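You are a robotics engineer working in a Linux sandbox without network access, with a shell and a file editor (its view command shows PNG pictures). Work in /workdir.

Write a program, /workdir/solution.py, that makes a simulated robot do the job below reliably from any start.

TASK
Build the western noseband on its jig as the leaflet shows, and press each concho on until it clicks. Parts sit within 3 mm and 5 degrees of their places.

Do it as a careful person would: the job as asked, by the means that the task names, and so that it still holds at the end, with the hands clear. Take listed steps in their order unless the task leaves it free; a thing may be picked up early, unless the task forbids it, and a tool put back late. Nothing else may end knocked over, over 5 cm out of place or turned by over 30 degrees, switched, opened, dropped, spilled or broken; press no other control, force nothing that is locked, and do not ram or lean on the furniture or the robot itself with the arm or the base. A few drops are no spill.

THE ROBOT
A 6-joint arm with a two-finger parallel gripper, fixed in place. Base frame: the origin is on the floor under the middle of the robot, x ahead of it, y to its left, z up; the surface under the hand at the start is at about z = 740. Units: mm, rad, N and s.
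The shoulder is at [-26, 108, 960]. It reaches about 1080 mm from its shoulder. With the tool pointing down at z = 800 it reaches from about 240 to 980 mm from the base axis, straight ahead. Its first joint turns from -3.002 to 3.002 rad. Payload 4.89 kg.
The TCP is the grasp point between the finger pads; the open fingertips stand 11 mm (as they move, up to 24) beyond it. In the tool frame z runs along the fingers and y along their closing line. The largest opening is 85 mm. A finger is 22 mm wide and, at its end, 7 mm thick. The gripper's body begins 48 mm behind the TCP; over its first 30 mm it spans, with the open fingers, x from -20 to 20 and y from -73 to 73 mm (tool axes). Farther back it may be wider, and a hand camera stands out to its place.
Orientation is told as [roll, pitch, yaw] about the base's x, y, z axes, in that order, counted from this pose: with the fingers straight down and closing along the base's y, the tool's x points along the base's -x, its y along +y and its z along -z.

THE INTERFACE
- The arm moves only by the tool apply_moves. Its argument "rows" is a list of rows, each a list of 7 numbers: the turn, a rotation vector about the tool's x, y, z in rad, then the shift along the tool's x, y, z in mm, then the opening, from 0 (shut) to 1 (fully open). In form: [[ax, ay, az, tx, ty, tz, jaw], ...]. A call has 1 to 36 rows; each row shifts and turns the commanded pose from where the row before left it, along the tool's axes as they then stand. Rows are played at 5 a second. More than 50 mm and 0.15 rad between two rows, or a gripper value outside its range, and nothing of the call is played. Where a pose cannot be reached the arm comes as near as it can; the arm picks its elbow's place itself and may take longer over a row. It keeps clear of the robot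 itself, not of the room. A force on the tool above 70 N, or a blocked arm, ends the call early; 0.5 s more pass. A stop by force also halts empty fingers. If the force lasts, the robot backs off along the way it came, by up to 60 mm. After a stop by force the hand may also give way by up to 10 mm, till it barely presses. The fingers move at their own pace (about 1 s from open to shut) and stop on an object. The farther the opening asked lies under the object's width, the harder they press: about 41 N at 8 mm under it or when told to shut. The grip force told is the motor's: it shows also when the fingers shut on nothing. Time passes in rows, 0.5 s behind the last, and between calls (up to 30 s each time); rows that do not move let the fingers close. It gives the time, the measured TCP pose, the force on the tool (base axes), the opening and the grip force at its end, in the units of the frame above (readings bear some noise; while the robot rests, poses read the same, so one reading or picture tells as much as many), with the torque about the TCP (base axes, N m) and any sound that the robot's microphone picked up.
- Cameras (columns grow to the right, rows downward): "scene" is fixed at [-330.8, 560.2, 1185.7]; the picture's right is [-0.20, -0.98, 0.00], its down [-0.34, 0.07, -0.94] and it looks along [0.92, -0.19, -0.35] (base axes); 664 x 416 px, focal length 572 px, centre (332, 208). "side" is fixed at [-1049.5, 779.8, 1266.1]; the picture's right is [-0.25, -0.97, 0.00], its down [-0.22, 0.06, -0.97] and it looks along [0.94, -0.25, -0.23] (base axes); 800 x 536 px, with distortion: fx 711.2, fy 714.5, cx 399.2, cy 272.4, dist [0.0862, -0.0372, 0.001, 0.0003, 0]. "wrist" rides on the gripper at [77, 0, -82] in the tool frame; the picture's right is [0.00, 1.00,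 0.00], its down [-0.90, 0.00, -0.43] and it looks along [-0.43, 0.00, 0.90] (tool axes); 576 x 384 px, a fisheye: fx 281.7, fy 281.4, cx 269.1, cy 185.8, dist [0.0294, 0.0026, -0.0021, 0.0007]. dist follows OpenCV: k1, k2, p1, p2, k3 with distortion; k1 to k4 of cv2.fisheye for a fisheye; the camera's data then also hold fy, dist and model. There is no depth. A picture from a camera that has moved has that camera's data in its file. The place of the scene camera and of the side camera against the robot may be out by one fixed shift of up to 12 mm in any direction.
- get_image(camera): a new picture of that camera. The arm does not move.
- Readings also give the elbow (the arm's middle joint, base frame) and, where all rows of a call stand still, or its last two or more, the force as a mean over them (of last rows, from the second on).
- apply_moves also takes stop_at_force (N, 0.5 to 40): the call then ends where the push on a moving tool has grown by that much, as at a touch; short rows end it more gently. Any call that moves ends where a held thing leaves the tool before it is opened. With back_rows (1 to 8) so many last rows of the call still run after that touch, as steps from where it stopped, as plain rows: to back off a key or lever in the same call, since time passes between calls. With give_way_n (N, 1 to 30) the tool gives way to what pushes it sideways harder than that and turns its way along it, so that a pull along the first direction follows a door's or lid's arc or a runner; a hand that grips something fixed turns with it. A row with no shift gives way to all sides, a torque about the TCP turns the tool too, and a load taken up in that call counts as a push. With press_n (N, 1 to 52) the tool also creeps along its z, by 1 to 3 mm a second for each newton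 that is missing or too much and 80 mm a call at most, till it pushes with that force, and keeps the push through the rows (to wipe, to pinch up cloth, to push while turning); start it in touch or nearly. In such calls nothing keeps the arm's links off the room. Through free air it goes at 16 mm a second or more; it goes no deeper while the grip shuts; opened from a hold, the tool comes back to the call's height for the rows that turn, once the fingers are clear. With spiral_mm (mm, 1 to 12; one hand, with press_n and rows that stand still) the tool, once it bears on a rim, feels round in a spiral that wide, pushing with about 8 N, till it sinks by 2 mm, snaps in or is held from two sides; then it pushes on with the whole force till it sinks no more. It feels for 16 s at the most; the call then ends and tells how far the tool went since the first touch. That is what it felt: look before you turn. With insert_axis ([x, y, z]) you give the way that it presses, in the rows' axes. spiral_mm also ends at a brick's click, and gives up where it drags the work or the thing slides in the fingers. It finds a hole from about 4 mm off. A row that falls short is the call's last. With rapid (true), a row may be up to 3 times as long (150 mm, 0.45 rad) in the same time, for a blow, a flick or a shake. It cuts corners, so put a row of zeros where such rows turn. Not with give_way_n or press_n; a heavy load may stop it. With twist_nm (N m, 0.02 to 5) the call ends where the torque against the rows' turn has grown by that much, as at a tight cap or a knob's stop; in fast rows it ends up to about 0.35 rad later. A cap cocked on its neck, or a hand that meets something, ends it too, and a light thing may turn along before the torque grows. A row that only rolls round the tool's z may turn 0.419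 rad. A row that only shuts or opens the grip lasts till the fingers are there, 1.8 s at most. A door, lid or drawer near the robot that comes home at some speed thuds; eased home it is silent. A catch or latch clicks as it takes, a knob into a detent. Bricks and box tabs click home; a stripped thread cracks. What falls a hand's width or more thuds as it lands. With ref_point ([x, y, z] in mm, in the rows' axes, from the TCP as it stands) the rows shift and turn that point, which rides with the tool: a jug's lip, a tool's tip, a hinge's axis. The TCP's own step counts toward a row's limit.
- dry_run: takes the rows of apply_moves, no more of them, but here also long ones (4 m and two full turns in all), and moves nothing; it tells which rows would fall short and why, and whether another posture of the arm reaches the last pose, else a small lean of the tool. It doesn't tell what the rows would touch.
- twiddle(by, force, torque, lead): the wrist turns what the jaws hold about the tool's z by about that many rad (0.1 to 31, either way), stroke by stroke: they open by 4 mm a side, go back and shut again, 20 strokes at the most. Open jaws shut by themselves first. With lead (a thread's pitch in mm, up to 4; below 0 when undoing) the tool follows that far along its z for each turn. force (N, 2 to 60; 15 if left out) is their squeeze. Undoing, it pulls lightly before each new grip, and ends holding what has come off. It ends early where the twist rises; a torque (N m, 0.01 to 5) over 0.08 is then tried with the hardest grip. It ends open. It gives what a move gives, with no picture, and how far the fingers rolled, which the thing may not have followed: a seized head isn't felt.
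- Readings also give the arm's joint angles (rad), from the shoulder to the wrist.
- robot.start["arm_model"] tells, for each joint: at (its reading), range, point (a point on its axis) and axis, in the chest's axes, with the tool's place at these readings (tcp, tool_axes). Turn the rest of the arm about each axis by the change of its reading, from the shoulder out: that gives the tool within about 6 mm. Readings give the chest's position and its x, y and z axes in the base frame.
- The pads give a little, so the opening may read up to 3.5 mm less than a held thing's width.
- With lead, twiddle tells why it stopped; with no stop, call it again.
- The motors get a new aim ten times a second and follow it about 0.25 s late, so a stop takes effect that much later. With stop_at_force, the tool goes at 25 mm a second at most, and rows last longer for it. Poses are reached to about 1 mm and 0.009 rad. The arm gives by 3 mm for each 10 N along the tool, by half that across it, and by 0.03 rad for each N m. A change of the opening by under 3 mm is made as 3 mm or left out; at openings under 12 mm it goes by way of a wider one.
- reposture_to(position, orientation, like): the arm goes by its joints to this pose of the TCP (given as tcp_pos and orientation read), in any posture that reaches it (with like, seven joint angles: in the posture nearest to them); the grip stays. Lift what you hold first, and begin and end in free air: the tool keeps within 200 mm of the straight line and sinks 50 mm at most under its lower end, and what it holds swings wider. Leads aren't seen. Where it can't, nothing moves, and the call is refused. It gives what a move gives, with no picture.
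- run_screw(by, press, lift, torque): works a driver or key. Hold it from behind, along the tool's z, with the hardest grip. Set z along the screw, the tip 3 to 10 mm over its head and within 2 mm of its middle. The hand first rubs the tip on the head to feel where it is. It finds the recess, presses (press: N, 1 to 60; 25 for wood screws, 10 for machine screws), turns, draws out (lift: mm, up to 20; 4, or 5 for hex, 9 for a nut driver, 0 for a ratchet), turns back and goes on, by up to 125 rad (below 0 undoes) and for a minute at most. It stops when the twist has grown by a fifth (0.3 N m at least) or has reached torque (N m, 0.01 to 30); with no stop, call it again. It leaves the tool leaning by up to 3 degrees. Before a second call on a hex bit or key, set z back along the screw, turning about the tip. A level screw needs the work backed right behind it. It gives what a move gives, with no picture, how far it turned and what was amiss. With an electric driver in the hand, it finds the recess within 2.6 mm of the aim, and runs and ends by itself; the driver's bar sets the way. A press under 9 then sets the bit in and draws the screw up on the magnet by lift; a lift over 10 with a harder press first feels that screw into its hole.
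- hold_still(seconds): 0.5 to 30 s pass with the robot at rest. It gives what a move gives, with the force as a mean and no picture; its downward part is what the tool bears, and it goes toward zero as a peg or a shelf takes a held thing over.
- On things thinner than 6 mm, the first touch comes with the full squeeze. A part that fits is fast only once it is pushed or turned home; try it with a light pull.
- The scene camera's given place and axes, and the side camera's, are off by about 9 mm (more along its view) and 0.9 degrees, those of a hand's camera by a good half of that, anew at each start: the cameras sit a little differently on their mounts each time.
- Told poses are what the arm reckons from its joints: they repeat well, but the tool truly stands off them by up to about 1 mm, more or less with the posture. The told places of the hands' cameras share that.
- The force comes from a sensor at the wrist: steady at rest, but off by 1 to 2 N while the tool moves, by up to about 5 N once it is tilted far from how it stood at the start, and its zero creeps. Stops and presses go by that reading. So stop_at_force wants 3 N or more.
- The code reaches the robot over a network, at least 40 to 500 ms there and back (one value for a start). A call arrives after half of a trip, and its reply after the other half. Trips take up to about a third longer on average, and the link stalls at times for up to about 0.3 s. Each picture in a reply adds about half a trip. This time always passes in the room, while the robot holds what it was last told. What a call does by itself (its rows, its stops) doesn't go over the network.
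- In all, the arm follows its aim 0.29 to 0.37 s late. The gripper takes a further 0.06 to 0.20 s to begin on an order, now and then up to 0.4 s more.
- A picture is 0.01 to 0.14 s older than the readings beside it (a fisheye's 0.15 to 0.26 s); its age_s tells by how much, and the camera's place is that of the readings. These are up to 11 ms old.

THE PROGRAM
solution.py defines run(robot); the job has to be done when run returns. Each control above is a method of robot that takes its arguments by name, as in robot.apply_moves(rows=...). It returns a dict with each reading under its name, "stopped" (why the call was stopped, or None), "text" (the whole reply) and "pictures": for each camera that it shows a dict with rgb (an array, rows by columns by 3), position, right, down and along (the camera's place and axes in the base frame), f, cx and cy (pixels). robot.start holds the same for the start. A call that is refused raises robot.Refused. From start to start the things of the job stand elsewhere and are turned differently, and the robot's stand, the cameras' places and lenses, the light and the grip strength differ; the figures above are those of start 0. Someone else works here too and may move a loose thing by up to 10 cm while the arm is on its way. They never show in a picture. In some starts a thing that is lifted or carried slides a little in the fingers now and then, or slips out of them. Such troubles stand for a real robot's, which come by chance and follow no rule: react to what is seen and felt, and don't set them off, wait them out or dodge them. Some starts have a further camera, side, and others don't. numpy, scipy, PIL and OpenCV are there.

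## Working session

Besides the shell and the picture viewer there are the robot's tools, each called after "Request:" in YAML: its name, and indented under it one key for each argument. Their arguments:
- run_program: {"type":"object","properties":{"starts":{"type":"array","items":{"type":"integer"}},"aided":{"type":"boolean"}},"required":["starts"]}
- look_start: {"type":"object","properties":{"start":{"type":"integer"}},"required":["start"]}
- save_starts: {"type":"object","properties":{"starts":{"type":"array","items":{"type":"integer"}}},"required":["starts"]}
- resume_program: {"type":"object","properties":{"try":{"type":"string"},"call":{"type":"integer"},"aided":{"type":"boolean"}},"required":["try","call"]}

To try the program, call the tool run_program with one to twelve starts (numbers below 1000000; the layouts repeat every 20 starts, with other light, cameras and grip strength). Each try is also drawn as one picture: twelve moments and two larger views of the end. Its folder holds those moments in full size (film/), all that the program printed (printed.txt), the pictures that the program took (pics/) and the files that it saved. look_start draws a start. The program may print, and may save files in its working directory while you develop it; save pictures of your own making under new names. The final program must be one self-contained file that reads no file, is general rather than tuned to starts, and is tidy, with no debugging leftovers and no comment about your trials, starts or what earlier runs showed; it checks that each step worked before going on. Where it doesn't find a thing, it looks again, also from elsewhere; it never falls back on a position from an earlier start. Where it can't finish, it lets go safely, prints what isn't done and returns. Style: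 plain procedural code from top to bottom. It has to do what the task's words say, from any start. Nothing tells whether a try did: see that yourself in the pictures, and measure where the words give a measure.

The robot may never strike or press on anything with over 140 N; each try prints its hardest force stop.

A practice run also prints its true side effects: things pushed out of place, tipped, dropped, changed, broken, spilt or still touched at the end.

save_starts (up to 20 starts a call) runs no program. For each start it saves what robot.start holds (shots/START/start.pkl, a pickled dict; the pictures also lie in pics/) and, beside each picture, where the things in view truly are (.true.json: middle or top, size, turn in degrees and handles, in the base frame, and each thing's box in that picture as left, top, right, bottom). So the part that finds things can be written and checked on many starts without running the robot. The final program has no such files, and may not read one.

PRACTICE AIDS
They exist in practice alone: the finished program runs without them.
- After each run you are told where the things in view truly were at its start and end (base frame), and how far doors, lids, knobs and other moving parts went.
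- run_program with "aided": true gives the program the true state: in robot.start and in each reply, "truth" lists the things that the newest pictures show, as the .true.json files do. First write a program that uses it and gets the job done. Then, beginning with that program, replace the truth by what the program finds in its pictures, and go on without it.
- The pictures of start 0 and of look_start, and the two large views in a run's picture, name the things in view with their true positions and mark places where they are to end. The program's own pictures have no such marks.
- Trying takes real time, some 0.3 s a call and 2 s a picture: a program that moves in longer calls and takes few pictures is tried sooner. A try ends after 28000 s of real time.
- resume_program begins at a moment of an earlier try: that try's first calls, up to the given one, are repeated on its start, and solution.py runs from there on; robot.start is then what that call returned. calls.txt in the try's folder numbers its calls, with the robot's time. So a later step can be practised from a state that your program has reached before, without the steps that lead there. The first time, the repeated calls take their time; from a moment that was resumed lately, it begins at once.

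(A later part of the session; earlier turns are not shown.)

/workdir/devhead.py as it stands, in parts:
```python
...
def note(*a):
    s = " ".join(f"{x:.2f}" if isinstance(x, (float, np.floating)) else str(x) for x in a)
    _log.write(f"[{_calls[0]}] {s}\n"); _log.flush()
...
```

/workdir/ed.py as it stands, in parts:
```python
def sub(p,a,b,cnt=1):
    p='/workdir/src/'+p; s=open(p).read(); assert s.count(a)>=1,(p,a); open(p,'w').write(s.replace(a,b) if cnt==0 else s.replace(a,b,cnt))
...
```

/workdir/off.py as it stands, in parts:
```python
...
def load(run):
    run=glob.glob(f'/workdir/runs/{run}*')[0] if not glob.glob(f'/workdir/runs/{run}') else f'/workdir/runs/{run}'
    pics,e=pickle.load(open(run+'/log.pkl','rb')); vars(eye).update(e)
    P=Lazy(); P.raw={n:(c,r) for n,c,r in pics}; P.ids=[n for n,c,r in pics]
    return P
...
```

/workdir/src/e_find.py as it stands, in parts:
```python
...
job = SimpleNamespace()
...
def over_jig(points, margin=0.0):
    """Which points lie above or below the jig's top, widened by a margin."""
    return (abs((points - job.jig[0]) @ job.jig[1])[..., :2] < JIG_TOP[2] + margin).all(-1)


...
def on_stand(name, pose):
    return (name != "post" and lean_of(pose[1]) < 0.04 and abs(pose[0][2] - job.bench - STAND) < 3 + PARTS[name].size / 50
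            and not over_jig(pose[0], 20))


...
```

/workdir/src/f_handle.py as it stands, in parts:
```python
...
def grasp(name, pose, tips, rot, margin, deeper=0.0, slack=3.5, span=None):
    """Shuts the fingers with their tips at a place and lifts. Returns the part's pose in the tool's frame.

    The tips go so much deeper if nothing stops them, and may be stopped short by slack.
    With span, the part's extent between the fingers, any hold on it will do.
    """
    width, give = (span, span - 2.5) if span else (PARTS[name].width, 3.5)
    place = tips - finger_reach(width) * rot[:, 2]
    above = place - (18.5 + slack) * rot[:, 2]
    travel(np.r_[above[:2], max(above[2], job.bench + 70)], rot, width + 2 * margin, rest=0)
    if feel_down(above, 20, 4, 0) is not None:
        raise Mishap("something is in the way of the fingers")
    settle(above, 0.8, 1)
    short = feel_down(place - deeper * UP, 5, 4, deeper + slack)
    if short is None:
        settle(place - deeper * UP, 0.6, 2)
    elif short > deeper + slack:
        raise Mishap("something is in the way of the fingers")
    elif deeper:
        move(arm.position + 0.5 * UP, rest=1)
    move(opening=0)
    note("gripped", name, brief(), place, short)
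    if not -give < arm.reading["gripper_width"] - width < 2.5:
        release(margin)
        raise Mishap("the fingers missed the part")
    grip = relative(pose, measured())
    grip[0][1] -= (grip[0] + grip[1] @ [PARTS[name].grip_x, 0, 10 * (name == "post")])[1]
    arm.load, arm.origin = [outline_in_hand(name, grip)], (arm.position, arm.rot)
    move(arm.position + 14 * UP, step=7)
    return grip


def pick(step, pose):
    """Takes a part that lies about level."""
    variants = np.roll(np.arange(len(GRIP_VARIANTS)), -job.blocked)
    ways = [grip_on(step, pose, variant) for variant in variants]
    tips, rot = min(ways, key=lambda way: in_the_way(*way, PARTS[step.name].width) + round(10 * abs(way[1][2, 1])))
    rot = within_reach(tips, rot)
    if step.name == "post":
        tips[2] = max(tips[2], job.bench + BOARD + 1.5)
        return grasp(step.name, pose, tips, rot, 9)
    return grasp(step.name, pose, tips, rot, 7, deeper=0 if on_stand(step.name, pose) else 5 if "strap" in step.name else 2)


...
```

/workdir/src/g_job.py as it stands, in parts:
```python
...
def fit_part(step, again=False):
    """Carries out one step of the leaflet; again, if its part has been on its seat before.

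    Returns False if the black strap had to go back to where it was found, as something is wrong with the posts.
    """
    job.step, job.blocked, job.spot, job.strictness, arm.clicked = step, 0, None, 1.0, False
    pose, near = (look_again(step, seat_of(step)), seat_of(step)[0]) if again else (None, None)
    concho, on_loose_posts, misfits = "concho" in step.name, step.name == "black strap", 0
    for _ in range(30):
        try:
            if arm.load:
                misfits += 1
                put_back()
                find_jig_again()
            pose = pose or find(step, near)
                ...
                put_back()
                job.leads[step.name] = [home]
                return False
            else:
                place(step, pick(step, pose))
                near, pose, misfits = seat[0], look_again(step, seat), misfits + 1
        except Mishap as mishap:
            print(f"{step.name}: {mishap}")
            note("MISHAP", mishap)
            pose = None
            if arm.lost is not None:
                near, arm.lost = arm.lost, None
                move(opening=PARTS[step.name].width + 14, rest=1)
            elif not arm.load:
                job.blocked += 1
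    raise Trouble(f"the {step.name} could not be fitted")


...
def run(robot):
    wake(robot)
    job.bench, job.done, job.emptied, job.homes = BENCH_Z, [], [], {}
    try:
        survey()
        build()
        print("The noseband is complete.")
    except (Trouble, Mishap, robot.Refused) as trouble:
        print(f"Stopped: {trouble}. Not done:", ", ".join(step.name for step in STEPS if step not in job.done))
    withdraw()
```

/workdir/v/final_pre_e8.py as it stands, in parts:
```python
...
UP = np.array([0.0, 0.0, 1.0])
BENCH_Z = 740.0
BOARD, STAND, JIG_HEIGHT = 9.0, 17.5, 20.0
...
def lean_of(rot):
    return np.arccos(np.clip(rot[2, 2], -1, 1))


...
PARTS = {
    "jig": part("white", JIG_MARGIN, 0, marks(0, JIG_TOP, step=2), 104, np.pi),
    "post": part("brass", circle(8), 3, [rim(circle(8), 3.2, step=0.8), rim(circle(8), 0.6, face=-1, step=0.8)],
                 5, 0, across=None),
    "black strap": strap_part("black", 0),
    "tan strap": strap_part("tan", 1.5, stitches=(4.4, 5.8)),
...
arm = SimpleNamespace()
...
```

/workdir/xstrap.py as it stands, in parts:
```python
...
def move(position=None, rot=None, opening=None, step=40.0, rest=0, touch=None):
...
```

View /workdir/runs/041_start160/film.png

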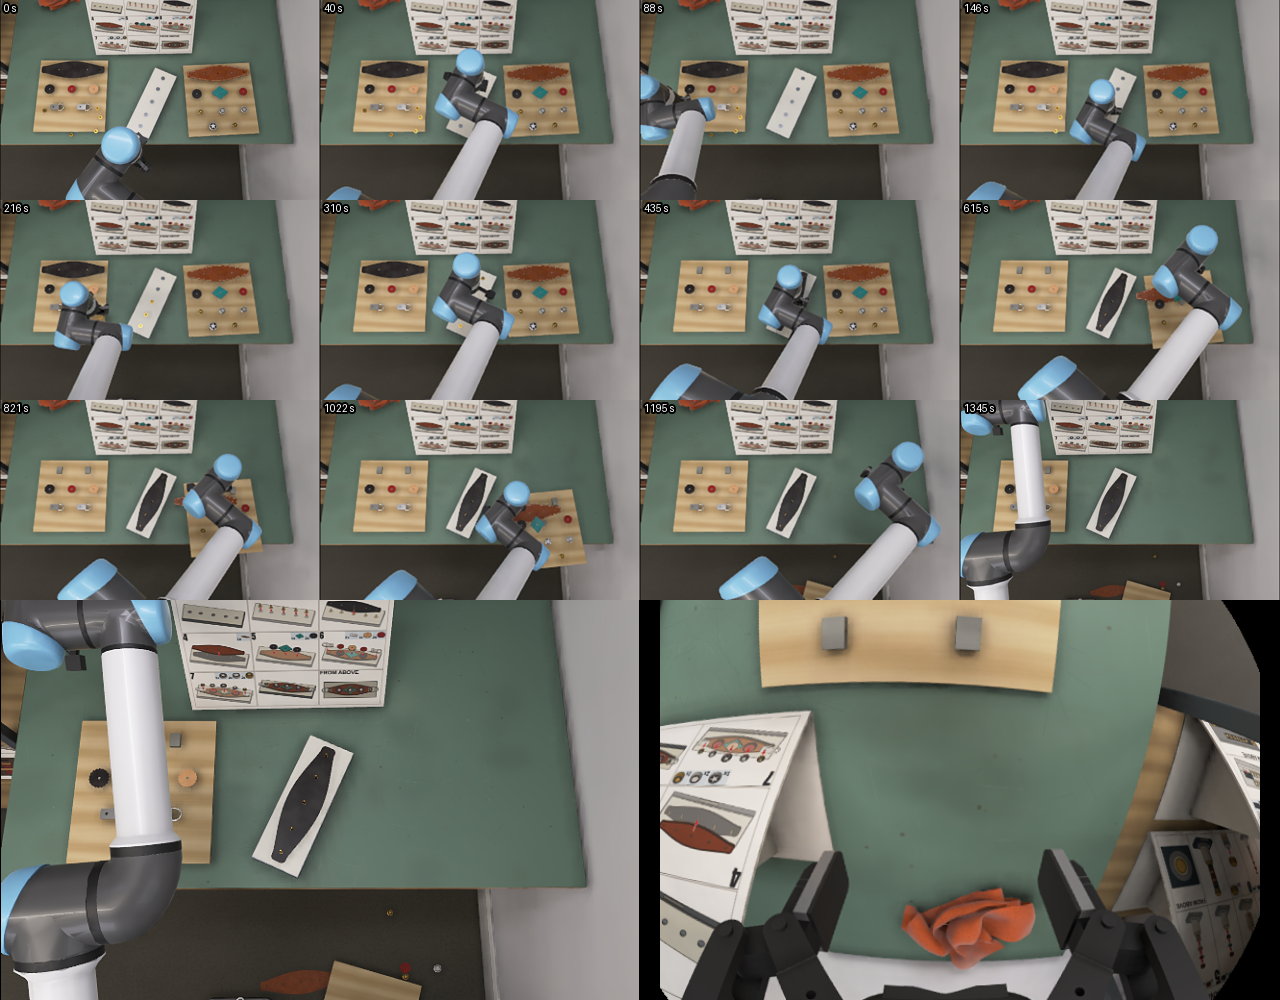

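```bash
cd /workdir && cat n.sh && grep -n "" runs/041_start160/notes.txt | cut -c1-200 | sed -n '/tan strap/,$p' | head -90
```

```text
#!/bin/bash
# n.sh run [grep pattern]
for d in /workdir/runs/$1*; do echo "== $(basename $d)"; sed 's/np.float64//g; s/array//g; s/  */ /g' $d/notes.txt | grep -v "force on the tool changed" | grep -E "${2:-.}" | cut -c1-${3:-170}; done
96:[223] ---- Step(name='tan strap', along=0, height=3)
97:[223] candidates tan strap [(0.76, 909, 207), (0.31, 609, 938)]
98:[227] examine tan strap (array([906.98, 211.21, 757.9 ]), np.float64(137.6), np.float64(0.0)) 0.63 1.00
99:[232] gripped tan strap [906.49 211.57 772.07] o[0.0, 0.0, -0.74] F[-0.8, -0.7, 4.4] w71.2/25.4 [906.8  211.36 771.6 ] None
100:[235] DROP tan strap [780.09 241.57 801.57] [ 121.75 -131.49   40.9 ]
101:[235] PRINT tan strap: dropped on purpose
102:[235] MISHAP dropped on purpose
103:[241] candidates tan strap [(0.99, 838, 221)]
104:[245] examine tan strap (array([841.84, 228.01, 758.56]), np.float64(137.8), np.float64(0.0)) 0.49 0.82
105:[250] gripped tan strap [844.69 230.57 784.24] o[0.007, -0.005, -0.735] F[5.9, 5.6, 21.9] w9.5/25.4 [841.84 228.11 771.6 ] None
106:[251] PRINT tan strap: the fingers missed the part
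107:[251] MISHAP the fingers missed the part
108:[256] candidates tan strap [(0.89, 814, 208)]
109:[260] examine tan strap (array([824.57, 204.55, 755.94]), np.float64(138.2), np.float64(0.0)) 0.54 0.75
110:[265] gripped tan strap [822.1  213.44 785.12] o[0.016, -0.004, -0.73] F[6.7, 5.9, 21.9] w0.0/17.6 [818.05 210.46 771.6 ] None
111:[266] PRINT tan strap: the fingers missed the part
112:[266] MISHAP the fingers missed the part
113:[271] candidates tan strap [(0.87, 800, 188)]
114:[275] examine tan strap (array([807.61, 183.87, 755.12]), np.float64(139.3), np.float64(0.0)) 0.52 0.76
115:[283] roomy [(np.float64(3.5), -41, 4, 31), (np.float64(3.5), -41, 4, 31), (np.float64(3.7), -41, 4, 42), (np.float64(3.7), -41, 4, 42)]
116:[287] gripped tan strap [899.94 104.02 776.98] o[0.0, 0.002, -0.71] F[1.4, -0.4, 2.8] w0.0/16.0 [899.95 103.87 779.11] None
117:[288] PRINT tan strap: the fingers missed the part
118:[288] MISHAP the fingers missed the part
119:[293] candidates tan strap [(0.9, 806, 193)]
120:[297] examine tan strap (array([810.13, 191.99, 757.65]), np.float64(131.8), np.float64(6.6)) 0.56 0.79
121:[300]    ! [797.32 202.85 775.95] o[0.112, 0.008, -0.843] F[0.8, -0.4, 1.7] w85.2/0.6 ["stopped in row 6: the force on the tool changed by as much as was asked; the commanded pose now lies on the 
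122:[300] felt 9.84 [0.8, -0.4, 1.7]
123:[301]    ! [797.12 202.85 775.95] o[0.11, 0.009, -0.843] F[0.5, -1.1, 1.9] w85.2/0.5 ["stopped in row 3: the force on the tool changed by as much as was asked; the commanded pose now lies on the r
124:[301] felt 9.84 [0.5, -1.1, 1.9]
125:[301] PRINT tan strap: something is in the way of the fingers
126:[301] MISHAP something is in the way of the fingers
127:[306] candidates tan strap [(0.92, 805, 194)]
128:[310] examine tan strap (array([811.4 , 191.05, 756.59]), np.float64(131.9), np.float64(0.0)) 0.51 0.79
129:[316] gripped tan strap [826.08 180.56 780.19] o[-0.005, -0.002, -0.833] F[8.5, 6.4, 15.4] w30.8/21.6 [823.34 177.67 771.6 ] None
130:[317] PRINT tan strap: the fingers missed the part
131:[317] MISHAP the fingers missed the part
132:[322] candidates tan strap [(0.86, 780, 177)]
133:[326] examine tan strap (array([790.3 , 172.62, 755.14]), np.float64(138.6), np.float64(0.0)) 0.53 0.76
134:[334] roomy [(np.float64(3.5), -42, 4, 31), (np.float64(3.5), -42, 4, 31), (np.float64(3.7), -42, 4, 42), (np.float64(3.7), -42, 4, 42)]
135:[338] gripped tan strap [881.49  91.49 777.34] o[-0.002, 0.003, -0.726] F[1.1, -0.5, 2.1] w0.0/19.9 [881.76  91.38 779.11] None
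136:[339] PRINT tan strap: the fingers missed the part
137:[339] MISHAP the fingers missed the part
138:[344] candidates tan strap [(0.9, 785, 182)]
139:[348] examine tan strap (array([795.25, 180.26, 757.6 ]), np.float64(130.3), np.float64(0.0)) 0.52 0.78
140:[352] gripped tan strap [799.2  182.59 783.91] o[0.009, -0.001, -0.857] F[7.6, 4.1, 21.3] w11.6/25.7 [795.3  180.06 771.6 ] None
141:[353] PRINT tan strap: the fingers missed the part
142:[353] MISHAP the fingers missed the part
143:[358] candidates tan strap [(0.88, 771, 167)]
144:[362] examine tan strap (array([779.89, 166.02, 756.23]), np.float64(135.4), np.float64(0.0)) 0.53 0.78
145:[366] gripped tan strap [776.64 175.65 785.08] o[0.012, -0.005, -0.773] F[5.4, 6.2, 23.5] w0.0/16.7 [772.77 173.07 771.6 ] None
146:[367] PRINT tan strap: the fingers missed the part
147:[367] MISHAP the fingers missed the part
148:[372] candidates tan strap [(0.89, 751, 146)]
149:[376] examine tan strap (array([761.06, 145.5 , 755.64]), np.float64(137.4), np.float64(0.0)) 0.53 0.75
150:[384] roomy [(np.float64(3.5), -43, 4, 31), (np.float64(3.5), -43, 4, 31), (np.float64(3.7), -43, 4, 42), (np.float64(3.7), -43, 4, 42)]
151:[389] gripped tan strap [689.87 216.98 781.82] o[0.0, -0.007, -0.742] F[2.8, 7.1, 14.2] w15.1/26.0 [687.3  213.89 777.89] None
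152:[391] PRINT tan strap: the part slipped out of the fingers
153:[391] MISHAP the part slipped out of the fingers
154:[397] candidates tan strap [(1.16, 777, 152)]
155:[401] examine tan strap (array([780.05, 156.45, 758.38]), np.float64(137.9), np.float64(0.0)) 0.52 1.00
156:[405] gripped tan strap [771.94 171.58 783.22] o[0.007, -0.005, -0.724] F[7.7, 8.4, 21.9] w13.3/26.2 [767.42 167.9  771.6 ] None
157:[406] PRINT tan strap: the fingers missed the part
158:[406] MISHAP the fingers missed the part
159:[411] candidates tan strap [(1.07, 756, 143), (0.43, 857, 46)]
160:[415] examine tan strap (array([762.47, 135.66, 755.2 ]), np.float64(139.3), np.float64(0.0)) 0.56 0.94
161:[419] gripped tan strap [779.85 128.7  782.79] o[0.014, -0.005, -0.714] F[9.5, 8.1, 22.2] w14.8/25.3 [774.47 125.17 771.6 ] None
162:[420] PRINT tan strap: the fingers missed the part
163:[420] MISHAP the fingers missed the part
164:[425] candidates tan strap [(0.93, 760, 123)]
165:[429] examine tan strap (array([753.6 , 121.12, 755.53]), np.float64(142.2), np.float64(0.0)) 0.52 0.97
166:[437] roomy [(np.float64(3.5), -38, 4, 31), (np.float64(3.5), -38, 4, 31), (np.float64(3.7), -38, 4, 42), (np.float64(3.7), -38, 4, 42)]
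167:[441] gripped tan strap [674.76 182.22 775.82] o[-0.004, -0.007, -0.662] F[0.1, -0.3, 5.3] w0.0/16.5 [674.63 182.63 777.89] None
168:[442] PRINT tan strap: the fingers missed the part
169:[442] MISHAP the fingers missed the part
170:[447] candidates tan strap [(0.97, 763, 123)]
171:[451] examine tan strap (array([753.53, 121.05, 756.88]), np.float64(145.5), np.float64(0.0)) 0.48 0.97
172:[457] gripped tan strap [757.23 123.77 783.84] o[0.009, -0.009, -0.606] F[7.8, 9.8, 23.2] w13.6/25.7 [753.45 121.08 771.6 ] None
173:[458] PRINT tan strap: the fingers missed the part
174:[458] MISHAP the fingers missed the part
175:[463] candidates tan strap [(0.93, 733, 97), (0.43, 860, 41)]
176:[467] examine tan strap (array([740.18,  95.65, 755.39]), np.float64(143.1), np.float64(0.0)) 0.56 0.96
177:[473] gripped tan strap [735.59 105.15 782.92] o[0.007, -0.012, -0.639] F[9.6, 9.0, 21.2] w16.3/25.4 [732.19 101.52 771.6 ] None
178:[474] PRINT tan strap: the fingers missed the part
179:[474] MISHAP the fingers missed the part
180:[479] candidates tan strap [(0.55, 719, 76), (0.43, 846, 16)]
181:[483] examine tan strap (array([725.12,  72.55, 754.75]), np.float64(143.8), np.float64(0.0)) 0.56 0.97
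182:[491] roomy [(np.float64(3.5), -36, 4, 31), (np.float64(3.5), -36, 4, 31), (np.float64(3.7), -36, 4, 42), (np.float64(3.7), -36, 4, 42)]
183:[496] gripped tan strap [665.93 119.18 778.54] o[-0.007, -0.005, -0.63] F[4.5, 5.6, 12.9] w29.9/25.7 [664.01 117.29 775.72] None
184:[498]    ! [643.43  86.88 790.34] o[-0.009, -0.007, -0.642] F[1.1, -5.2, 9.9] w0.0/10.4 ['heard: thud, thud, thud, thud']
185:[498] PRINT tan strap: the part slipped out of the fingers
```

```bash
cd /workdir && cat show.py && python3 - <<'E'
import pickle
p,e=pickle.load(open('runs/041_start160/log.pkl','rb'))
print([c for c,_,_ in p if 220<c<330])
E
sed -n 228,262p runs/041_start160/calls.txt | cut -c1-220
```

```text
# show.py run ids... [h=half] [z=zoom] [c=cols]
from off import *
o=dict(a.split('=') for a in sys.argv[2:] if '=' in a); P=load(sys.argv[1])
ids=[P.ids[int(a)] if a[0]=='-' else min(P.ids,key=lambda i:abs(i-int(a))) for a in sys.argv[2:] if '=' not in a]
mont([overlay(P[i],half=float(o.get('h',0)),zoom=float(o.get('z',.7))) for i in ids],int(o.get('c',min(3,len(ids)))),'/workdir/v/a.png')
[221, 223, 225, 227, 239, 241, 243, 245, 254, 256, 258, 260, 269, 271, 273, 275, 277, 279, 281, 283, 291, 293, 295, 297, 304, 306, 308, 310, 320, 322, 324, 326, 328]
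228 475.1 s dry_run
229 476.7 s apply_moves
230 478.6 s apply_moves
231 480.8 s apply_moves
232 483.1 s apply_moves
233 484.6 s apply_moves
234 486.1 s apply_moves
235 488.3 s apply_moves
236 489.9 s apply_moves
237 491.1 s apply_moves
238 494.3 s apply_moves
239 494.8 s get_image
240 496.8 s apply_moves
241 497.3 s get_image
242 502.6 s apply_moves
243 503.1 s get_image
244 507.1 s apply_moves
245 507.4 s get_image
246 522.5 s apply_moves
247 524.4 s apply_moves
248 526.7 s apply_moves
249 528.1 s apply_moves
250 530.2 s apply_moves
251 533.0 s apply_moves
252 534.4 s apply_moves
253 537.4 s apply_moves
254 537.8 s get_image
255 540.1 s apply_moves
256 540.5 s get_image
257 545.9 s apply_moves
258 546.3 s get_image
259 550.2 s apply_moves
260 550.6 s get_image
261 563.4 s apply_moves
262 565.4 s apply_moves
```

```bash
cd /workdir && cat src/b_shapes.py src/e_find.py
```

```text
# ---------------------------------------------------------------- shapes of the parts

def circle(radius, x=0.0, lobes=0, depth=0.0):
    angle = np.linspace(0, 2 * np.pi, 360, endpoint=False)
    radii = radius - depth * (1 - np.abs(np.cos(lobes * (angle - np.pi / 2) / 2)))
    return np.stack([x + radii * np.cos(angle), radii * np.sin(angle)], 1)


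def box(x0, x1, half_width):
    return np.array([[x0, -half_width], [x1, -half_width], [x1, half_width], [x0, half_width]], float)


def star(rays, tip, valley):
    angle = np.pi / 2 + np.arange(2 * rays) * np.pi / rays
    return np.tile([tip, valley], rays)[:, None] * np.stack([np.cos(angle), np.sin(angle)], 1)


def strap(inset):
    half_width = CubicSpline([0, 30, 60, 90, 110, 119], [37.1, 35.2, 29.7, 22.1, 16.8, 15.1], bc_type="clamped")
    x = np.linspace(0, 119, 35)
    corner = np.linspace(np.pi / 2, 0, 8)
    quarter = np.vstack([np.stack([x, half_width(x) - inset * np.hypot(1, half_width(x, 1))], 1),
                         [124.5, 7.1] + (8 - inset) * np.stack([np.cos(corner), np.sin(corner)], 1)])
    half = np.vstack([quarter[::-1], quarter[1:] * [-1, 1]])
    return np.vstack([half, -half])


def rim(outline, z, face=1, wall=1, step=1.5):
    """Points along a closed outline: place, tangent and the normals of the two faces that meet there."""
    closed = np.vstack([outline, outline[:1]])
    length = np.r_[0, np.cumsum(np.linalg.norm(np.diff(closed, axis=0), axis=1))]
    marks = np.linspace(0, length[-1], max(16, int(length[-1] / step)), endpoint=False) + step / 2
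    at = lambda s: np.stack([np.interp(s % length[-1], length, closed[:, k]) for k in (0, 1)] + [z + 0 * s], 1)
    tangent = at(marks + 0.3) - at(marks - 0.3)
    tangent /= np.linalg.norm(tangent, axis=1, keepdims=True)
    return np.stack([at(marks), tangent, 0 * tangent + face * UP, wall * np.cross(tangent, UP)], 1)


def leather(outline, step):
    """Only the silhouette of a piece of leather shows, as its top and its cut edge have one colour."""
    top, bottom = rim(outline, 3, step=step), rim(outline, 0, face=-1, step=step)
    top[:, 2] = top[:, 3] = 0.35 * UP - top[:, 3]
    return [top, bottom]


def marks(z, *outlines, step=1.0):
    return [rim(outline, z, wall=0, step=step) for outline in outlines]


def part(colour, outline, height, edges, width, period, across=np.pi / 2, grip_x=0.0):
    """period: turn after which it looks the same; across, width, grip_x: the line along which it is gripped."""
    return SimpleNamespace(colour=colour, outline=outline, size=np.linalg.norm(outline, axis=1).max(), height=height,
                           edges=np.vstack(edges), width=width, period=period, across=across, grip_x=grip_x)


def strap_part(colour, inset, stitches=()):
    holes = [circle(3, x) for x in POCKETS]
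    edges = leather(strap(inset), 2) + marks(3, *holes) + marks(3, *map(strap, stitches), step=4)
    return part(colour, strap(inset), 3, edges, 74.2 - 2 * inset, np.pi)


def rosette(colour, radius):
    outline = circle(radius, lobes=18, depth=radius / 10.5)
    edges = leather(outline, 0.8) + marks(3, circle(3), step=0.6)
    return part(colour, outline, 3, edges, 2 * radius, np.pi / 9, across=None)


def concho(colour, radius, face, pattern, period):
    edges = [rim(circle(radius), 5.5), rim(circle(radius), 0, face=-1), rim(circle(2.6), 0, face=-1, wall=0, step=0.3)]
    edges += marks(8, circle(face), pattern, step=0.8)
    return part(colour, circle(radius), 8, edges, 2 * radius, period, across=None)


RHOMBUS = np.array([[34.9, 0], [0, 28.7], [-34.9, 0], [0, -28.7]])
DEE_BLOCK = box(-13.5, 22.5, 11.5)
DEE_RING = np.vstack([[[21, -14.3]], circle(14.3, 28)[np.r_[270:360:10, 0:91:10]], [[21, 14.3]]])
DEE_GAP = np.vstack([[[23, -11.3]], circle(11.3, 28)[np.r_[270:360:10, 0:91:10]], [[23, 11.3]]])
DEE_BOW = np.vstack([DEE_RING, DEE_GAP[::-1]])
JIG_TOP = box(-143.3, 143.3, 50.3)
JIG_MARGIN = np.vstack([JIG_TOP, JIG_TOP[:1], strap(-2), strap(-2)[:1]])
PARTS = {
    "jig": part("white", JIG_MARGIN, 0, marks(0, JIG_TOP, step=2), 104, np.pi),
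    "post": part("brass", circle(8), 3, [rim(circle(8), 3.2, step=0.8), rim(circle(8), 0.6, face=-1, step=0.8)],
                 5, 0, across=None),
    "black strap": strap_part("black", 0),
    "tan strap": strap_part("tan", 1.5, stitches=(4.4, 5.8)),
    "diamond": part("teal", RHOMBUS, 3, leather(RHOMBUS, 1) + marks(3, circle(3), step=0.6), 44.3, np.pi,
                    across=np.arctan2(34.9, 28.7)),
    "black rosette": rosette("black", 21),
    "red rosette": rosette("red", 17),
    "natural rosette": rosette("wood", 20),
    "dee clip": part("grey", np.vstack([DEE_BLOCK[:2], DEE_BOW, DEE_BLOCK[2:]]), 6,
                     [rim(box(-13.1, 22.1, 11.1), 6, step=1), rim(DEE_BLOCK, 0, face=-1, step=1)]
                     + marks(6, circle(3), step=0.6) + marks(3, DEE_BOW),
                     23, 2 * np.pi, grip_x=2.0),
    "star concho": concho("grey", 15.7, 13.1, star(5, 12.9, 5.4), 2 * np.pi / 5),
    "silver concho": concho("grey", 12.2, 9.7, star(12, 9.5, 6.7), np.pi / 6),
    "brass concho": concho("brass", 9.3, 6.9, circle(4.7), 0),
}
EMPTY_JIG = np.vstack(marks(0, JIG_TOP, step=4) + marks(0, *[circle(8.25, x) for x in POCKETS], step=2))


def lathe(*profile):
    return np.vstack([np.c_[circle(radius)[::20], np.full(18, z)] for radius, z in profile])


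FLANGE, SHANK = lathe((8, 0), (8, 3)), lathe((2.5, 3), (2.5, 17), (1.2, 20))


def solids_of(name):
    """The convex pieces of a post or a concho, and the height of its middle."""
    radius = PARTS[name].size
    return ((FLANGE, SHANK), 6) if name == "post" else ([lathe((radius, 0), (radius, 5.5), (radius - 2.5, 8))], 4)


def body_of(name, pose):
    """Points on the edges of a part at a pose."""
    return pose[0] + (np.vstack([FLANGE, SHANK]) if name == "post" else PARTS[name].edges[:, 0]) @ pose[1].T


def post_edges(viewpoint):
    """The flange's rims and the shank's silhouette, as seen from a point in the post's frame."""
    sight = (viewpoint - 10 * UP) / np.linalg.norm(viewpoint - 10 * UP)
    side = np.cross(UP, sight) / (np.hypot(*sight[:2]) + 1e-9)
    top = np.cross(sight, side)
    shank = [[way * 2.4 * side + z * UP, UP, sight, sight] for z in np.arange(3.5, 18, 0.6) for way in (1, -1)]
    tip = [[19 * UP + 1.6 * (np.cos(a) * side + np.sin(a) * top), np.cos(a) * top - np.sin(a) * side, sight, sight]
           for a in np.linspace(0.2, np.pi - 0.2, 10)]
    return np.vstack([PARTS["post"].edges, shank, tip])


def edges_of(name):
    return post_edges if name == "post" else PARTS[name].edges


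# ---------------------------------------------------------------- finding the jig and the parts

WORK_CENTRE, WORK_REACH = (560.0, 420.0), 520.0
# The yaw, counted from straight away from the base, at which the wrist stays high when the hand lies low.
LOW_YAW = -1.8
# The share of a part's edges that has to show: more where other things look like it, less where its edges are faint.
LEAST_SUPPORT = {"black rosette": 0.55, "red rosette": 0.55, "star concho": 0.48, "silver concho": 0.48,
                 "dee clip": 0.46, "natural rosette": 0.33}
job = SimpleNamespace()


def travel(position, rot=None, opening=None, rest=2):
    """Rises clear of everything on the bench, then goes to a place."""
    if arm.position[2] < job.bench + 66:
        move(np.r_[arm.position[:2], job.bench + 70], step=20)
    move(position, rot, opening, rest=rest)


def look_at(point, yaw, height, opening=None):
    """A picture with the tool at a height over the bench, as nearly above a point as the arm reaches."""
    excess = max(0, apart(point, arm.pivot) - 930 + height / 4)
    travel(np.r_[point[:2], job.bench + height] - excess * flat(heading(point)), pointing(yaw), opening)
    return look()


def sweep(turn=0.0):
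    """Pictures of the whole work area from well above it."""
    return [look_at(np.r_[arm.pivot, 0] + radius * flat(bearing), bearing, 200)
            for radius, bearings in ((560, (72, 50, 28, 6)), (780, (8, 26, 44, 62)))
            for bearing in np.radians(bearings) + turn]


def spot_jig(pics):
    found = spot("jig", pics, np.r_[WORK_CENTRE, job.bench + JIG_HEIGHT], WORK_REACH)
    return found[0][1] if found and found[0][0] > 0.55 else None


def calibrate(rough):
    """Finds how the hand camera really sits by looking at the jig from several sides. Returns the jig's pose, or None."""
    views = []
    for turn, pitch, distance in ((0, 0, 150), (-90, 0, 130), (-90, 20, 70), (0, -20, 80), (0, 25, 70),
                                  (90, 0, 80), (90, 0, 140)):
        rot = pointing(heading(rough[0]) + np.radians(turn), np.radians(pitch))
        move(rough[0] - distance * rot[:, 2], rot, rest=2)
        pic = look()
        seen, support = fit_pose([pic], EMPTY_JIG, rough, [9, 9, 8, 0.015, 0.015, 0.04])
        if support[0] < 0.5:
            return None
        pixels, normals, shown = edges_in(pic, EMPTY_JIG, seen)
        shown &= sample(clear_view(pic), pixels[None])[0] > 0
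        views.append((pic, EMPTY_JIG[shown, 0], pixels[shown], normals[shown]))
    jig_at = lambda guess: shifted(rough, np.r_[guess[:3], 0, 0, guess[3]])

    def misses(guess):
        position, rot = jig_at(guess)
        return np.concatenate([((project(pic, position + points @ rot.T, guess[4:]) - pixels) * normals).sum(1)
                               for pic, points, pixels, normals in views])

    guess = least_squares(misses, np.r_[0, 0, 0, 0, eye.error], x_scale="jac", loss="soft_l1").x
    pics = [view[0] for view in views]
    outline_at = lambda pic, change: edges_in(pic, EMPTY_JIG, jig_at(guess + change), (guess + change)[4:])
    change, support = match_edges(pics, [clear_view(pic) for pic in pics], outline_at,
                                  [1.5, 1.5, 1.5, 0.005, 1.5, 1.5, 1.5, 0.008, 0.008, 0.008])
    note("calibration", np.std(misses(guess)), (guess + change)[4:7], support)
    if support.min() < 0.6:
        return None
    eye.error = (guess + change)[4:]
    return jig_at(guess + change)


def find_front():
    """Turns the jig's frame so that its y axis points away from the side with the label. Tells whether it could."""
    position, rot = job.jig
    rot = rot if rot[:, 1] @ flat(heading(position)) > 0 else rot @ turn_z(np.pi)
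    pic = look_at(position - 70 * rot[:, 1], yaw_of(rot) + np.pi / 2, 85)
    if not jig_is_still(pic):
        return False
    along, down = np.meshgrid(np.arange(-120, 121, 1), np.arange(-13, -6))
    level = sample(pic.rgb.mean(2), project(pic, position + np.stack([along, 0 * along - 52, down], -1) @ rot.T))
    lettering = np.abs(level[:, 3:] - level[:, :-3]).mean(0)
    contrast = lettering[abs(along[0, 3:]) < 35].mean() / lettering[abs(along[0, 3:]) > 60].mean()
    note("front", contrast)
    job.jig = position, rot if contrast > 2 else rot @ turn_z(np.pi)
    return True


def over_jig(points, margin=0.0):
    """Which points lie above or below the jig's top, widened by a margin."""
    return (abs((points - job.jig[0]) @ job.jig[1])[..., :2] < JIG_TOP[2] + margin).all(-1)


def map_areas():
    """Marks the bare ground, and where the hand may come low: away from the bench's ends and from the leaflet."""
    grid = level_grid(np.r_[WORK_CENTRE, job.bench], WORK_REACH + 100, 5.0)
    bench, ground, white, _ = plan_view(job.pics, ("bench", "ground", "white"), grid)
    distance_to = lambda mask: 5 * cv2.distanceTransform(np.uint8(~mask), cv2.DIST_L2, 5)
    hull = lambda cells: cv2.fillConvexPoly(0 * bench, cv2.convexHull(np.int32(cells)[:, ::-1]), 1) > 0
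    green = np.argwhere(cv2.blur(bench, (7, 7)) > 0.8)
    with_robot = hull(np.vstack([green, (arm.pivot - grid[0, 0, :2])[::-1] / 5]))
    patches = label(cv2.blur(white * hull(green) * ~over_jig(grid, 15), (11, 11)) > 0.3)[0]
    leaflet = np.argwhere(patches == 1 + np.bincount(patches.ravel(), minlength=2)[1:].argmax())
    free = (distance_to(hull(green)) < 20) & (distance_to(~with_robot) > 25)
    job.free_area = grid[over_jig(grid, 5) | (free & (distance_to(hull(leaflet)) > 10) if len(leaflet) else free)]
    job.bare_area = grid[cv2.blur(np.maximum(ground, over_jig(grid, 15)), (5, 5)) * ~over_jig(grid) > 0.9]


def lies_in(area, position):
    return np.linalg.norm((area - position)[:, :2], axis=1).min() < 5


def without_jig(pics):
    """Copies of pictures in which the jig's top counts as ground, so that a grey part beside it stands out."""
    outline = np.linspace(JIG_TOP, np.roll(JIG_TOP, 1, 0), 6).reshape(-1, 2) * [1.01, 1.03]
    copies = []
    for pic in pics:
        corners = project(pic, job.jig[0] + outline @ job.jig[1][:, :2].T).round().astype(np.int32)
        top = cv2.fillConvexPoly(0 * clear_view(pic), cv2.convexHull(corners), 1) > 0
        colours = {colour: np.where(top, colour == "ground", colour_map(pic, colour)) for colour in ("ground", "grey", "white")}
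        copies.append(SimpleNamespace(**dict(vars(pic), colours=colours)))
    return copies


def survey():
    """Looks over the bench, calibrates the camera and finds the jig."""
    for turn in (0.0, 0.1, -0.1, 0.0):
        job.pics, job.leads = sweep(turn), {}
        balance_white(job.pics, np.r_[WORK_CENTRE, job.bench])
        rough = spot_jig(job.pics)
        job.jig = rough and calibrate(rough)
        if job.jig:
            job.bench = job.jig[0][2] - JIG_HEIGHT
            if find_front():
                job.first_pics = job.pics
                map_areas()
                return
    raise Trouble("the jig was not found")


def jig_is_still(pic):
    """Tells whether the jig shows where it is known to stand, and follows it if it has only been nudged."""
    jig, support = fit_pose([pic], PARTS["jig"].edges, job.jig, [1.5, 1.5, 0, 0, 0, 0.008])
    shift, turn = relative(jig, job.jig)
    note("jig", shift, np.degrees(yaw_of(turn)), support)
    if support[0] < 0.55 or abs(shift[0]) > 2.6 or abs(shift[1]) + 112 * abs(yaw_of(turn)) > 2.0:
        return False
    job.jig = compose(job.jig, (0.25 * shift, turn_z(0.25 * yaw_of(turn))))
    return True


def find_jig_again():
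    for turn in (None, 0.0, 0.1):
        across = nearest_yaw(yaw_of(job.jig[1]) + np.pi / 2, np.pi, heading(job.jig[0]))
        pics = sweep(turn) if turn is not None else [look_at(job.jig[0] + shift * flat(across), across, 200, FULL_OPEN)
                                                     for shift in (-50, 50)]
        rough = spot_jig(pics)
        if rough:
            rough = rough[0], turn_z(nearest_yaw(yaw_of(rough[1]), np.pi, yaw_of(job.jig[1])))
            pics = [look_at(rough[0] + shift * rough[1][:, 0], across, 130) for shift in (-70, 70)]
            jig, support = fit_pose(pics, PARTS["jig"].edges, rough, [4, 4, 0, 0, 0, 0.04])
            note("jig again", jig[0], np.degrees(yaw_of(jig[1])), support)
            if support.min() > 0.55:
                job.jig = jig
                return
    raise Trouble("the jig was moved and not found again")


def seat_of(step):
    outward = np.pi if step.name == "dee clip" and step.along < 0 else 0
    return compose(job.jig, (np.array([step.along, 0.0, step.height]), turn_z(outward)))


def is_built_in(name, position, within):
    """Whether what shows at a place is a part of like colour that sits on the jig, away from the seat being filled."""
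    return any(PARTS[step.name].colour == PARTS[name].colour and apart(seat_of(step)[0], position) < within
               for step in job.done if step.along != job.step.along)


def candidates(name, pics, centre, reach, on_ground):
    """The loose parts of a kind that seem to show in pictures taken from well above, as (score, rough pose).

    What has turned up on ground that was bare at first is likelier to be a part than one of their stands.
    """
    shape = PARTS[name]
    centre = np.r_[centre[:2], job.bench + (BOARD if name == "post" else STAND) + shape.height]
    masked = without_jig(pics) if shape.colour == "grey" else pics
    found = spot(name, masked, centre, reach)
    if shape.colour != "wood":
        found += [hit for pic in masked if shape.across is None for hit in spot(name, [pic], centre, reach)]
        found += [hit for surround in ("other", "anything") if not on_ground
                  for hit in spot(name, pics, centre + 8 * UP, reach, surround)]
        if pics is not job.first_pics:
            found = [(score * (1 + 0.7 * lies_in(job.bare_area, pose[0])), pose) for score, pose in found]
    kept = []
    for score, pose in sorted(found, key=lambda hit: -hit[0]):
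        is_new = all(apart(pose[0], other[0]) > shape.size + 8 for _, other in kept)
        if is_new and lies_in(job.free_area, pose[0]) and not is_built_in(name, pose[0], 9 if job.strictness == 1 else 0):
            kept.append((score, pose))
    note("candidates", name, [(round(float(s), 2), *p[0][:2].astype(int).tolist()) for s, p in kept[:9]])
    return [hit for hit in kept[:12] if hit[0] > 0.45 * min(1, kept[0][0])]


def guesses(name, pics, rough, surround="other"):
    """Poses from which to start fitting a part that should lie level near a rough pose."""
    shape = PARTS[name]
    poses, top = [rough], rough[0] + shape.height * UP
    for _ in range(2):
        hits = [hit for pic in pics for hit in spot(name, [pic], top, 22, surround)[:1]]
        if len(hits) < len(pics):
            break
        top = triangulate(pics, [pose[0] + shape.height * UP for _, pose in hits])
        poses[1:] = [(top - shape.height * UP, max(hits, key=lambda hit: hit[0])[1][1] if shape.across else rough[1])]
    return poses


def best_fit(name, pics, starts):
    """The pose that suits the pictures best, and how well it does in the poorer of them."""
    shape = PARTS[name]
    turn = 0.06 if shape.across else shape.period / 6
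    twists = np.arange(3) * shape.period / 3 if shape.period and not shape.across else [0]
    fits = []
    for position, rot in starts:
        for lean in (0.0, min(0.12, 8 / shape.size)) if abs(rot[2, 2]) > 0.999 else (0.12,):
            for twist in twists:
                pose, support = fit_pose(pics, edges_of(name), (position, rot @ turn_z(twist)), [2, 2, 2, lean, lean, turn], rot)
                resting = lean == 0 or (name == "post" and abs(lean_of(pose[1]) - POST_LYING) < 0.1)
                fits.append((support.mean() + 0.08 * resting, support.min(), pose))
    _, support, pose = max(fits, key=lambda fit: fit[0])
    return pose, support


def fit_any_way(name, pics, rough):
    """The best pose of a part near a rough pose, and its support. If it does not lie level, other ways are tried."""
    shape = PARTS[name]
    masked = without_jig(pics) if shape.colour == "grey" and not over_jig(rough[0], -8) else pics
    if name == "post":
        return best_fit(name, pics, [rough] + spot_tumbled(name, pics, rough))
    pose, support = best_fit(name, pics, guesses(name, masked, rough))
    if support < 0.5:
        pose, support = best_fit(name, pics, guesses(name, pics, pose, "anything") + guesses(name, pics, rough, "anything"))
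    if support < 0.5 and "concho" in name:
        return best_fit(name, pics, [pose] + spot_tumbled(name, masked, rough))
    if support < 0.55 and max(colour_share(pic, name, pose) for pic in pics) > 0.3:
        top = guesses(name, masked, pose)[-1][0] + shape.height * UP
        rots = [tilted(lean / max(1, shape.size / 45), toward) @ turn_z(twist_of(pose[1]))
                for lean, count in ((0.25, 6), (0.55, 8), (0.85, 10)) for toward in np.arange(count) * 2 * np.pi / count]
        return best_fit(name, pics, [pose] + [(top - shape.height * rot[:, 2], rot) for rot in rots])
    return pose, support


def strictness_for(name, pose):
    """A poorer sight will do where only a fallen part can lie, most of all for a concho whose faces mirror the ground."""
    if not lies_in(job.bare_area, pose[0]):
        return job.strictness
    if "concho" in name and abs(pose[1][2, 2]) < 0.3:
        return 0.5
    return 0.72 if PARTS[name].colour in ("grey", "black") else job.strictness


def on_stand(name, pose):
    return (name != "post" and lean_of(pose[1]) < 0.04 and abs(pose[0][2] - job.bench - STAND) < 3 + PARTS[name].size / 50
            and not over_jig(pose[0], 20))


def locate(name, pics, rough):
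    """The pose of a part that shows near a rough pose in two pictures, or None."""
    pose, support = fit_any_way(name, pics, rough)
    colour = max(colour_share(pic, name, pose) for pic in pics)
    note("examine", name, pose and (pose[0], round(np.degrees(twist_of(pose[1])), 1), round(np.degrees(lean_of(pose[1])), 1)), support, colour)
    strictness = strictness_for(name, pose)
    if support < strictness * LEAST_SUPPORT.get(name, 0.42) or colour < 0.4 * strictness or is_built_in(name, pose[0], 5):
        return None
    body = body_of(name, pose)
    if (body[:, 2] < job.bench - 4 + (JIG_HEIGHT - 2) * over_jig(body, -3)).any():
        return None
    if name == "post":
        lookalike = guesses("brass concho", pics, (pose[0] + 6 * pose[1][:, 2] - 4 * UP, np.eye(3)))
        if best_fit("brass concho", pics, lookalike)[1] > max(support, 0.52):
            return None
    if on_stand(name, pose):
        level = np.r_[pose[0][:2], job.bench + STAND], turn_z(twist_of(pose[1]))
        pose = fit_pose(pics, edges_of(name), level, [1, 1, 0, 0, 0, 0.01])[0]
    return pose


def beside(yaw, position):
    """A yaw that gives a second view of a place, on the side that is easier for the wrist."""
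    return yaw + np.radians(75) * (1 if wrap(heading(position) - yaw) > 0 else -1)


def examine(name, rough, yaws):
    """Looks at a part closely along two yaws. Returns its pose, or None if it is not there."""
    shape = PARTS[name]
    height, opening = (130, FULL_OPEN) if shape.size > 100 else (72, max(50, shape.width + 30))
    return locate(name, [look_at(rough[0] - 35 * (name == "post") * flat(yaw), yaw, height, opening) for yaw in yaws], rough)


def leads_round(name, point):
    """Rough poses of a kind of part in new pictures of the surroundings of a point, the likeliest first."""
    pics = [look_at(point + shift * flat(heading(point)), heading(point), 190, FULL_OPEN) for shift in (-20, 60)]
    found = candidates(name, pics, point, 170, on_ground=not over_jig(point, 170))
    found.sort(key=lambda hit: apart(hit[1][0], point) / 250 - hit[0])
    return [pose for _, pose in found[:5]]


def leads(name, near):
    """Rough poses worth a close look: those round a place or known from before, then from new looks all over."""
    if near is not None:
        yield from leads_round(name, near)
    for turn in (None, 0.0, 0.1, -0.1):
        if turn is not None:
            move(opening=FULL_OPEN)
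            job.pics, job.leads, job.strictness = sweep(turn), {}, 0.8 if turn else 1.0
        if name not in job.leads:
            job.leads[name] = [pose for _, pose in candidates(name, job.pics, WORK_CENTRE, WORK_REACH, not turn)]
            if name == "post":
                job.leads[name].sort(key=lambda pose: -heading(pose[0]))
        known = job.leads[name]
        known.sort(key=lambda rough: any(apart(rough[0], place) < 18 for place in job.emptied))
        for rank in range(len(known)):
            rough = known.pop(0)
            yield rough
            if turn is None and rank == 0:
                yield from leads_round(name, rough[0])


def find(step, near=None):
    """The pose of a loose part for a step."""
    for rough in leads(step.name, near):
        yaw = grip_yaw(step, rough)
        pose = examine(step.name, rough, (beside(yaw, rough[0]), yaw))
        if pose:
            job.emptied += [] if lies_in(job.bare_area, pose[0]) else [pose[0]]
            return pose
    raise Trouble(f"no {step.name} was found")


def clear_spot():
    """A place on a board or the bench where a part can be set down with the hand lying low beside it."""
    bearings = heading(job.jig[0]) + np.array([-0.3, 0.0, 0.3, 0.6])
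    pics = [look_at(np.r_[arm.pivot, 0] + 620 * flat(bearing), bearing, 200, FULL_OPEN) for bearing in bearings]
    grid = level_grid(np.r_[job.jig[0][:2], job.bench + BOARD / 2], 500, 4.0)
    bench, wood, _ = plan_view(pics, ("bench", "wood"), grid) > 0.5
    for score, pose in spot("natural rosette", pics, np.r_[job.jig[0][:2], job.bench + STAND + 3], 500):
        wood &= (score < 0.55) | (np.linalg.norm(grid - pose[0], axis=-1) > 35)
    room = lambda mask: 4 * cv2.distanceTransform(cv2.medianBlur(mask.astype(np.uint8), 3), cv2.DIST_L2, 5)
    east, north = np.moveaxis(grid[..., :2] - arm.pivot, -1, 0)
    back = np.arctan2(north, east) + LOW_YAW
    cells = (grid[..., :2] - grid[0, 0, :2]) / 4
    under_hand = [sample(room(bench | wood), cells + far / 4 * np.dstack([np.cos(back), np.sin(back)])) for far in (60, 100, 140, 180)]
    score = np.minimum(np.maximum(room(bench), room(wood)), np.min(under_hand, 0) + 10 + 15 * wood)
    score[abs(np.hypot(east, north) - 600) > 90] = 0
    index = np.unravel_index(score.argmax(), score.shape)
    note("clear spot", grid[index], score[index], wood[index])
    job.bare_area = np.vstack([job.bare_area, *level_grid(grid[index], 25, 5.0)])
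    return np.r_[grid[index][:2], job.bench + BOARD * wood[index]]
```

```bash
cd /workdir && python3 show.py 041 239 243 245 254 258 260 z=0.9 c=3
```

```text
(no output)
```

View /workdir/v/a.png

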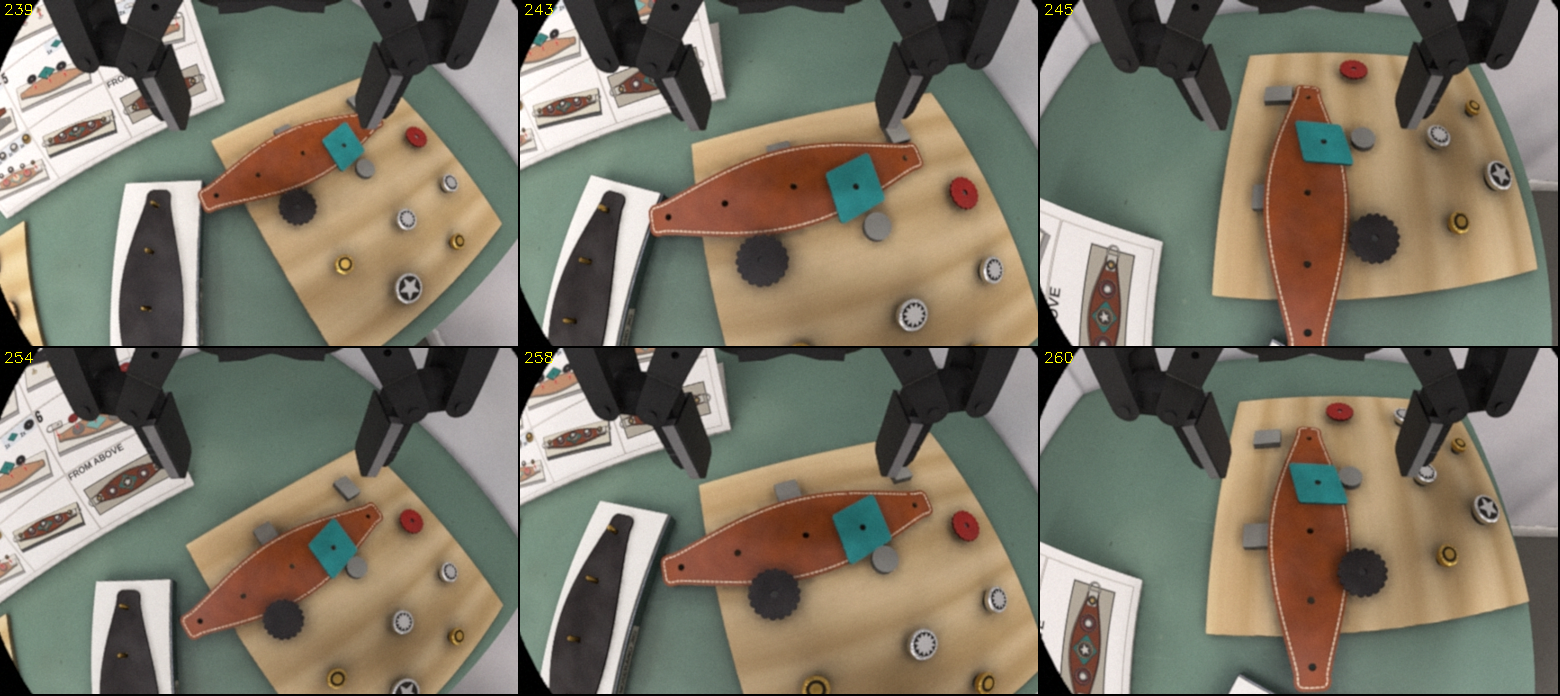

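```bash
cd /workdir && cat ed.py x6.py && python3 - <<'E'
from ed import *
sub('src/e_find.py','''def on_stand(name, pose):
    return (name != "post" and lean_of(pose[1]) < 0.04 and abs(pose[0][2] - job.bench - STAND) < 3 + PARTS[name].size / 50
            and not over_jig(pose[0], 20))
''','''def on_stand(name, pose):
    """Whether a part still rests on its stand, so that its height is known."""
    return (name != "post" and not job.upset and lean_of(pose[1]) < 0.04 and not over_jig(pose[0], 20)
            and abs(pose[0][2] - job.bench - STAND) < 3 + PARTS[name].size / 50)
''')
sub('src/f_handle.py','''    With span, the part's extent between the fingers, any hold on it will do.
    """
    width, give = (span, span - 2.5) if span else (PARTS[name].width, 3.5)
''','''    With span, the part's extent between the fingers, it may turn in them as they shut.
    """
    width, give = (span, 8 if "strap" in name else span - 2.5) if span else (PARTS[name].width, 3.5)
''')
sub('src/f_handle.py','''    move(opening=0)
    note("gripped"''','''    move(opening=width - give - 6 if width - give > 18 else 0)
    note("gripped"''')
sub('src/f_handle.py','''    move(arm.position + 14 * UP, step=7)
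    return grip''','''    move(arm.position + 14 * UP, opening=0, step=7)
    return grip''')
sub('src/f_handle.py','''else 5 if "strap" in step.name else 2)''','''else 7 if "strap" in step.name else 2)''')
sub('src/g_job.py','''    job.step, job.blocked, job.spot, job.strictness, arm.clicked = step, 0, None, 1.0, False
''','''    job.step, job.blocked, job.spot, job.strictness, job.upset, arm.clicked = step, 0, None, 1.0, again, False
''')
sub('src/g_job.py','''            note("MISHAP", mishap)
            pose = None
''','''            note("MISHAP", mishap)
            pose, job.upset = None, True
''')
sub('src/g_job.py','''    job.bench, job.done, job.emptied, job.homes = BENCH_Z, [], [], {}''','''    job.bench, job.done, job.emptied, job.homes, job.upset = BENCH_Z, [], [], {}, False''')
E
```

```text
def sub(p,a,b,cnt=1):
    p='/workdir/src/'+p; s=open(p).read(); assert s.count(a)>=1,(p,a); open(p,'w').write(s.replace(a,b) if cnt==0 else s.replace(a,b,cnt))
def cut(p,a,b,new):
    p='/workdir/src/'+p; s=open(p).read(); i=s.index(a); j=s.index(b,i) if b else len(s); open(p,'w').write(s[:i]+new+s[j:])
import json
RUN, STATE, CALL, N, NEAR, *AGAIN = json.load(open("/workdir/x6.json"))
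def run(robot):
    global find, STEPS, print
    robot = Spy(robot)
    print = lambda *a: note("PRINT", *a)
    try:
        restore(robot, RUN, STATE); _calls[0] = CALL; job.homes = {}
        arm.position, arm.rot = measured(); arm.opening = min(85, arm.reading["gripper_width"]); arm.load = []
        raw = pickle.load(open(f"/workdir/runs/{RUN}/log.pkl", "rb"))[0][:8]
        job.pics = job.first_pics = [read_picture(dict(c, rgb=cv2.imdecode(c["rgb"], 1)), 85) for _, c, r in raw]
        first, _find = [arm.position] if NEAR is None else [np.array(NEAR, float)] if NEAR else [], find
        find = lambda step, near=None: _find(step, first.pop() if first else near)
        for step in STEPS[len(job.done):][:N]:
            note("----", step)
            if AGAIN and step == STEPS[len(job.done)] and not job.homes:
                job.step = step; job.homes[step] = seat_of(step)
                while not (fit_part(step, True) and clear_jig()): pass
            elif "strap" in step.name: fit_strap(step)
            else: fit_part(step)
            job.done.append(step)
        travel(np.r_[arm.position[:2], job.bench + 200])
    except Trouble as t: __import__("builtins").print("Trouble", t)
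    finally: dump()Traceback (most recent call last):
  File "<stdin>", line 2, in <module>
  File "/workdir/ed.py", line 2, in sub
    p='/workdir/src/'+p; s=open(p).read(); assert s.count(a)>=1,(p,a); open(p,'w').write(s.replace(a,b) if cnt==0 else s.replace(a,b,cnt))
                           ~~~~^^^
FileNotFoundError: [Errno 2] No such file or directory: '/workdir/src/src/e_find.py'
```

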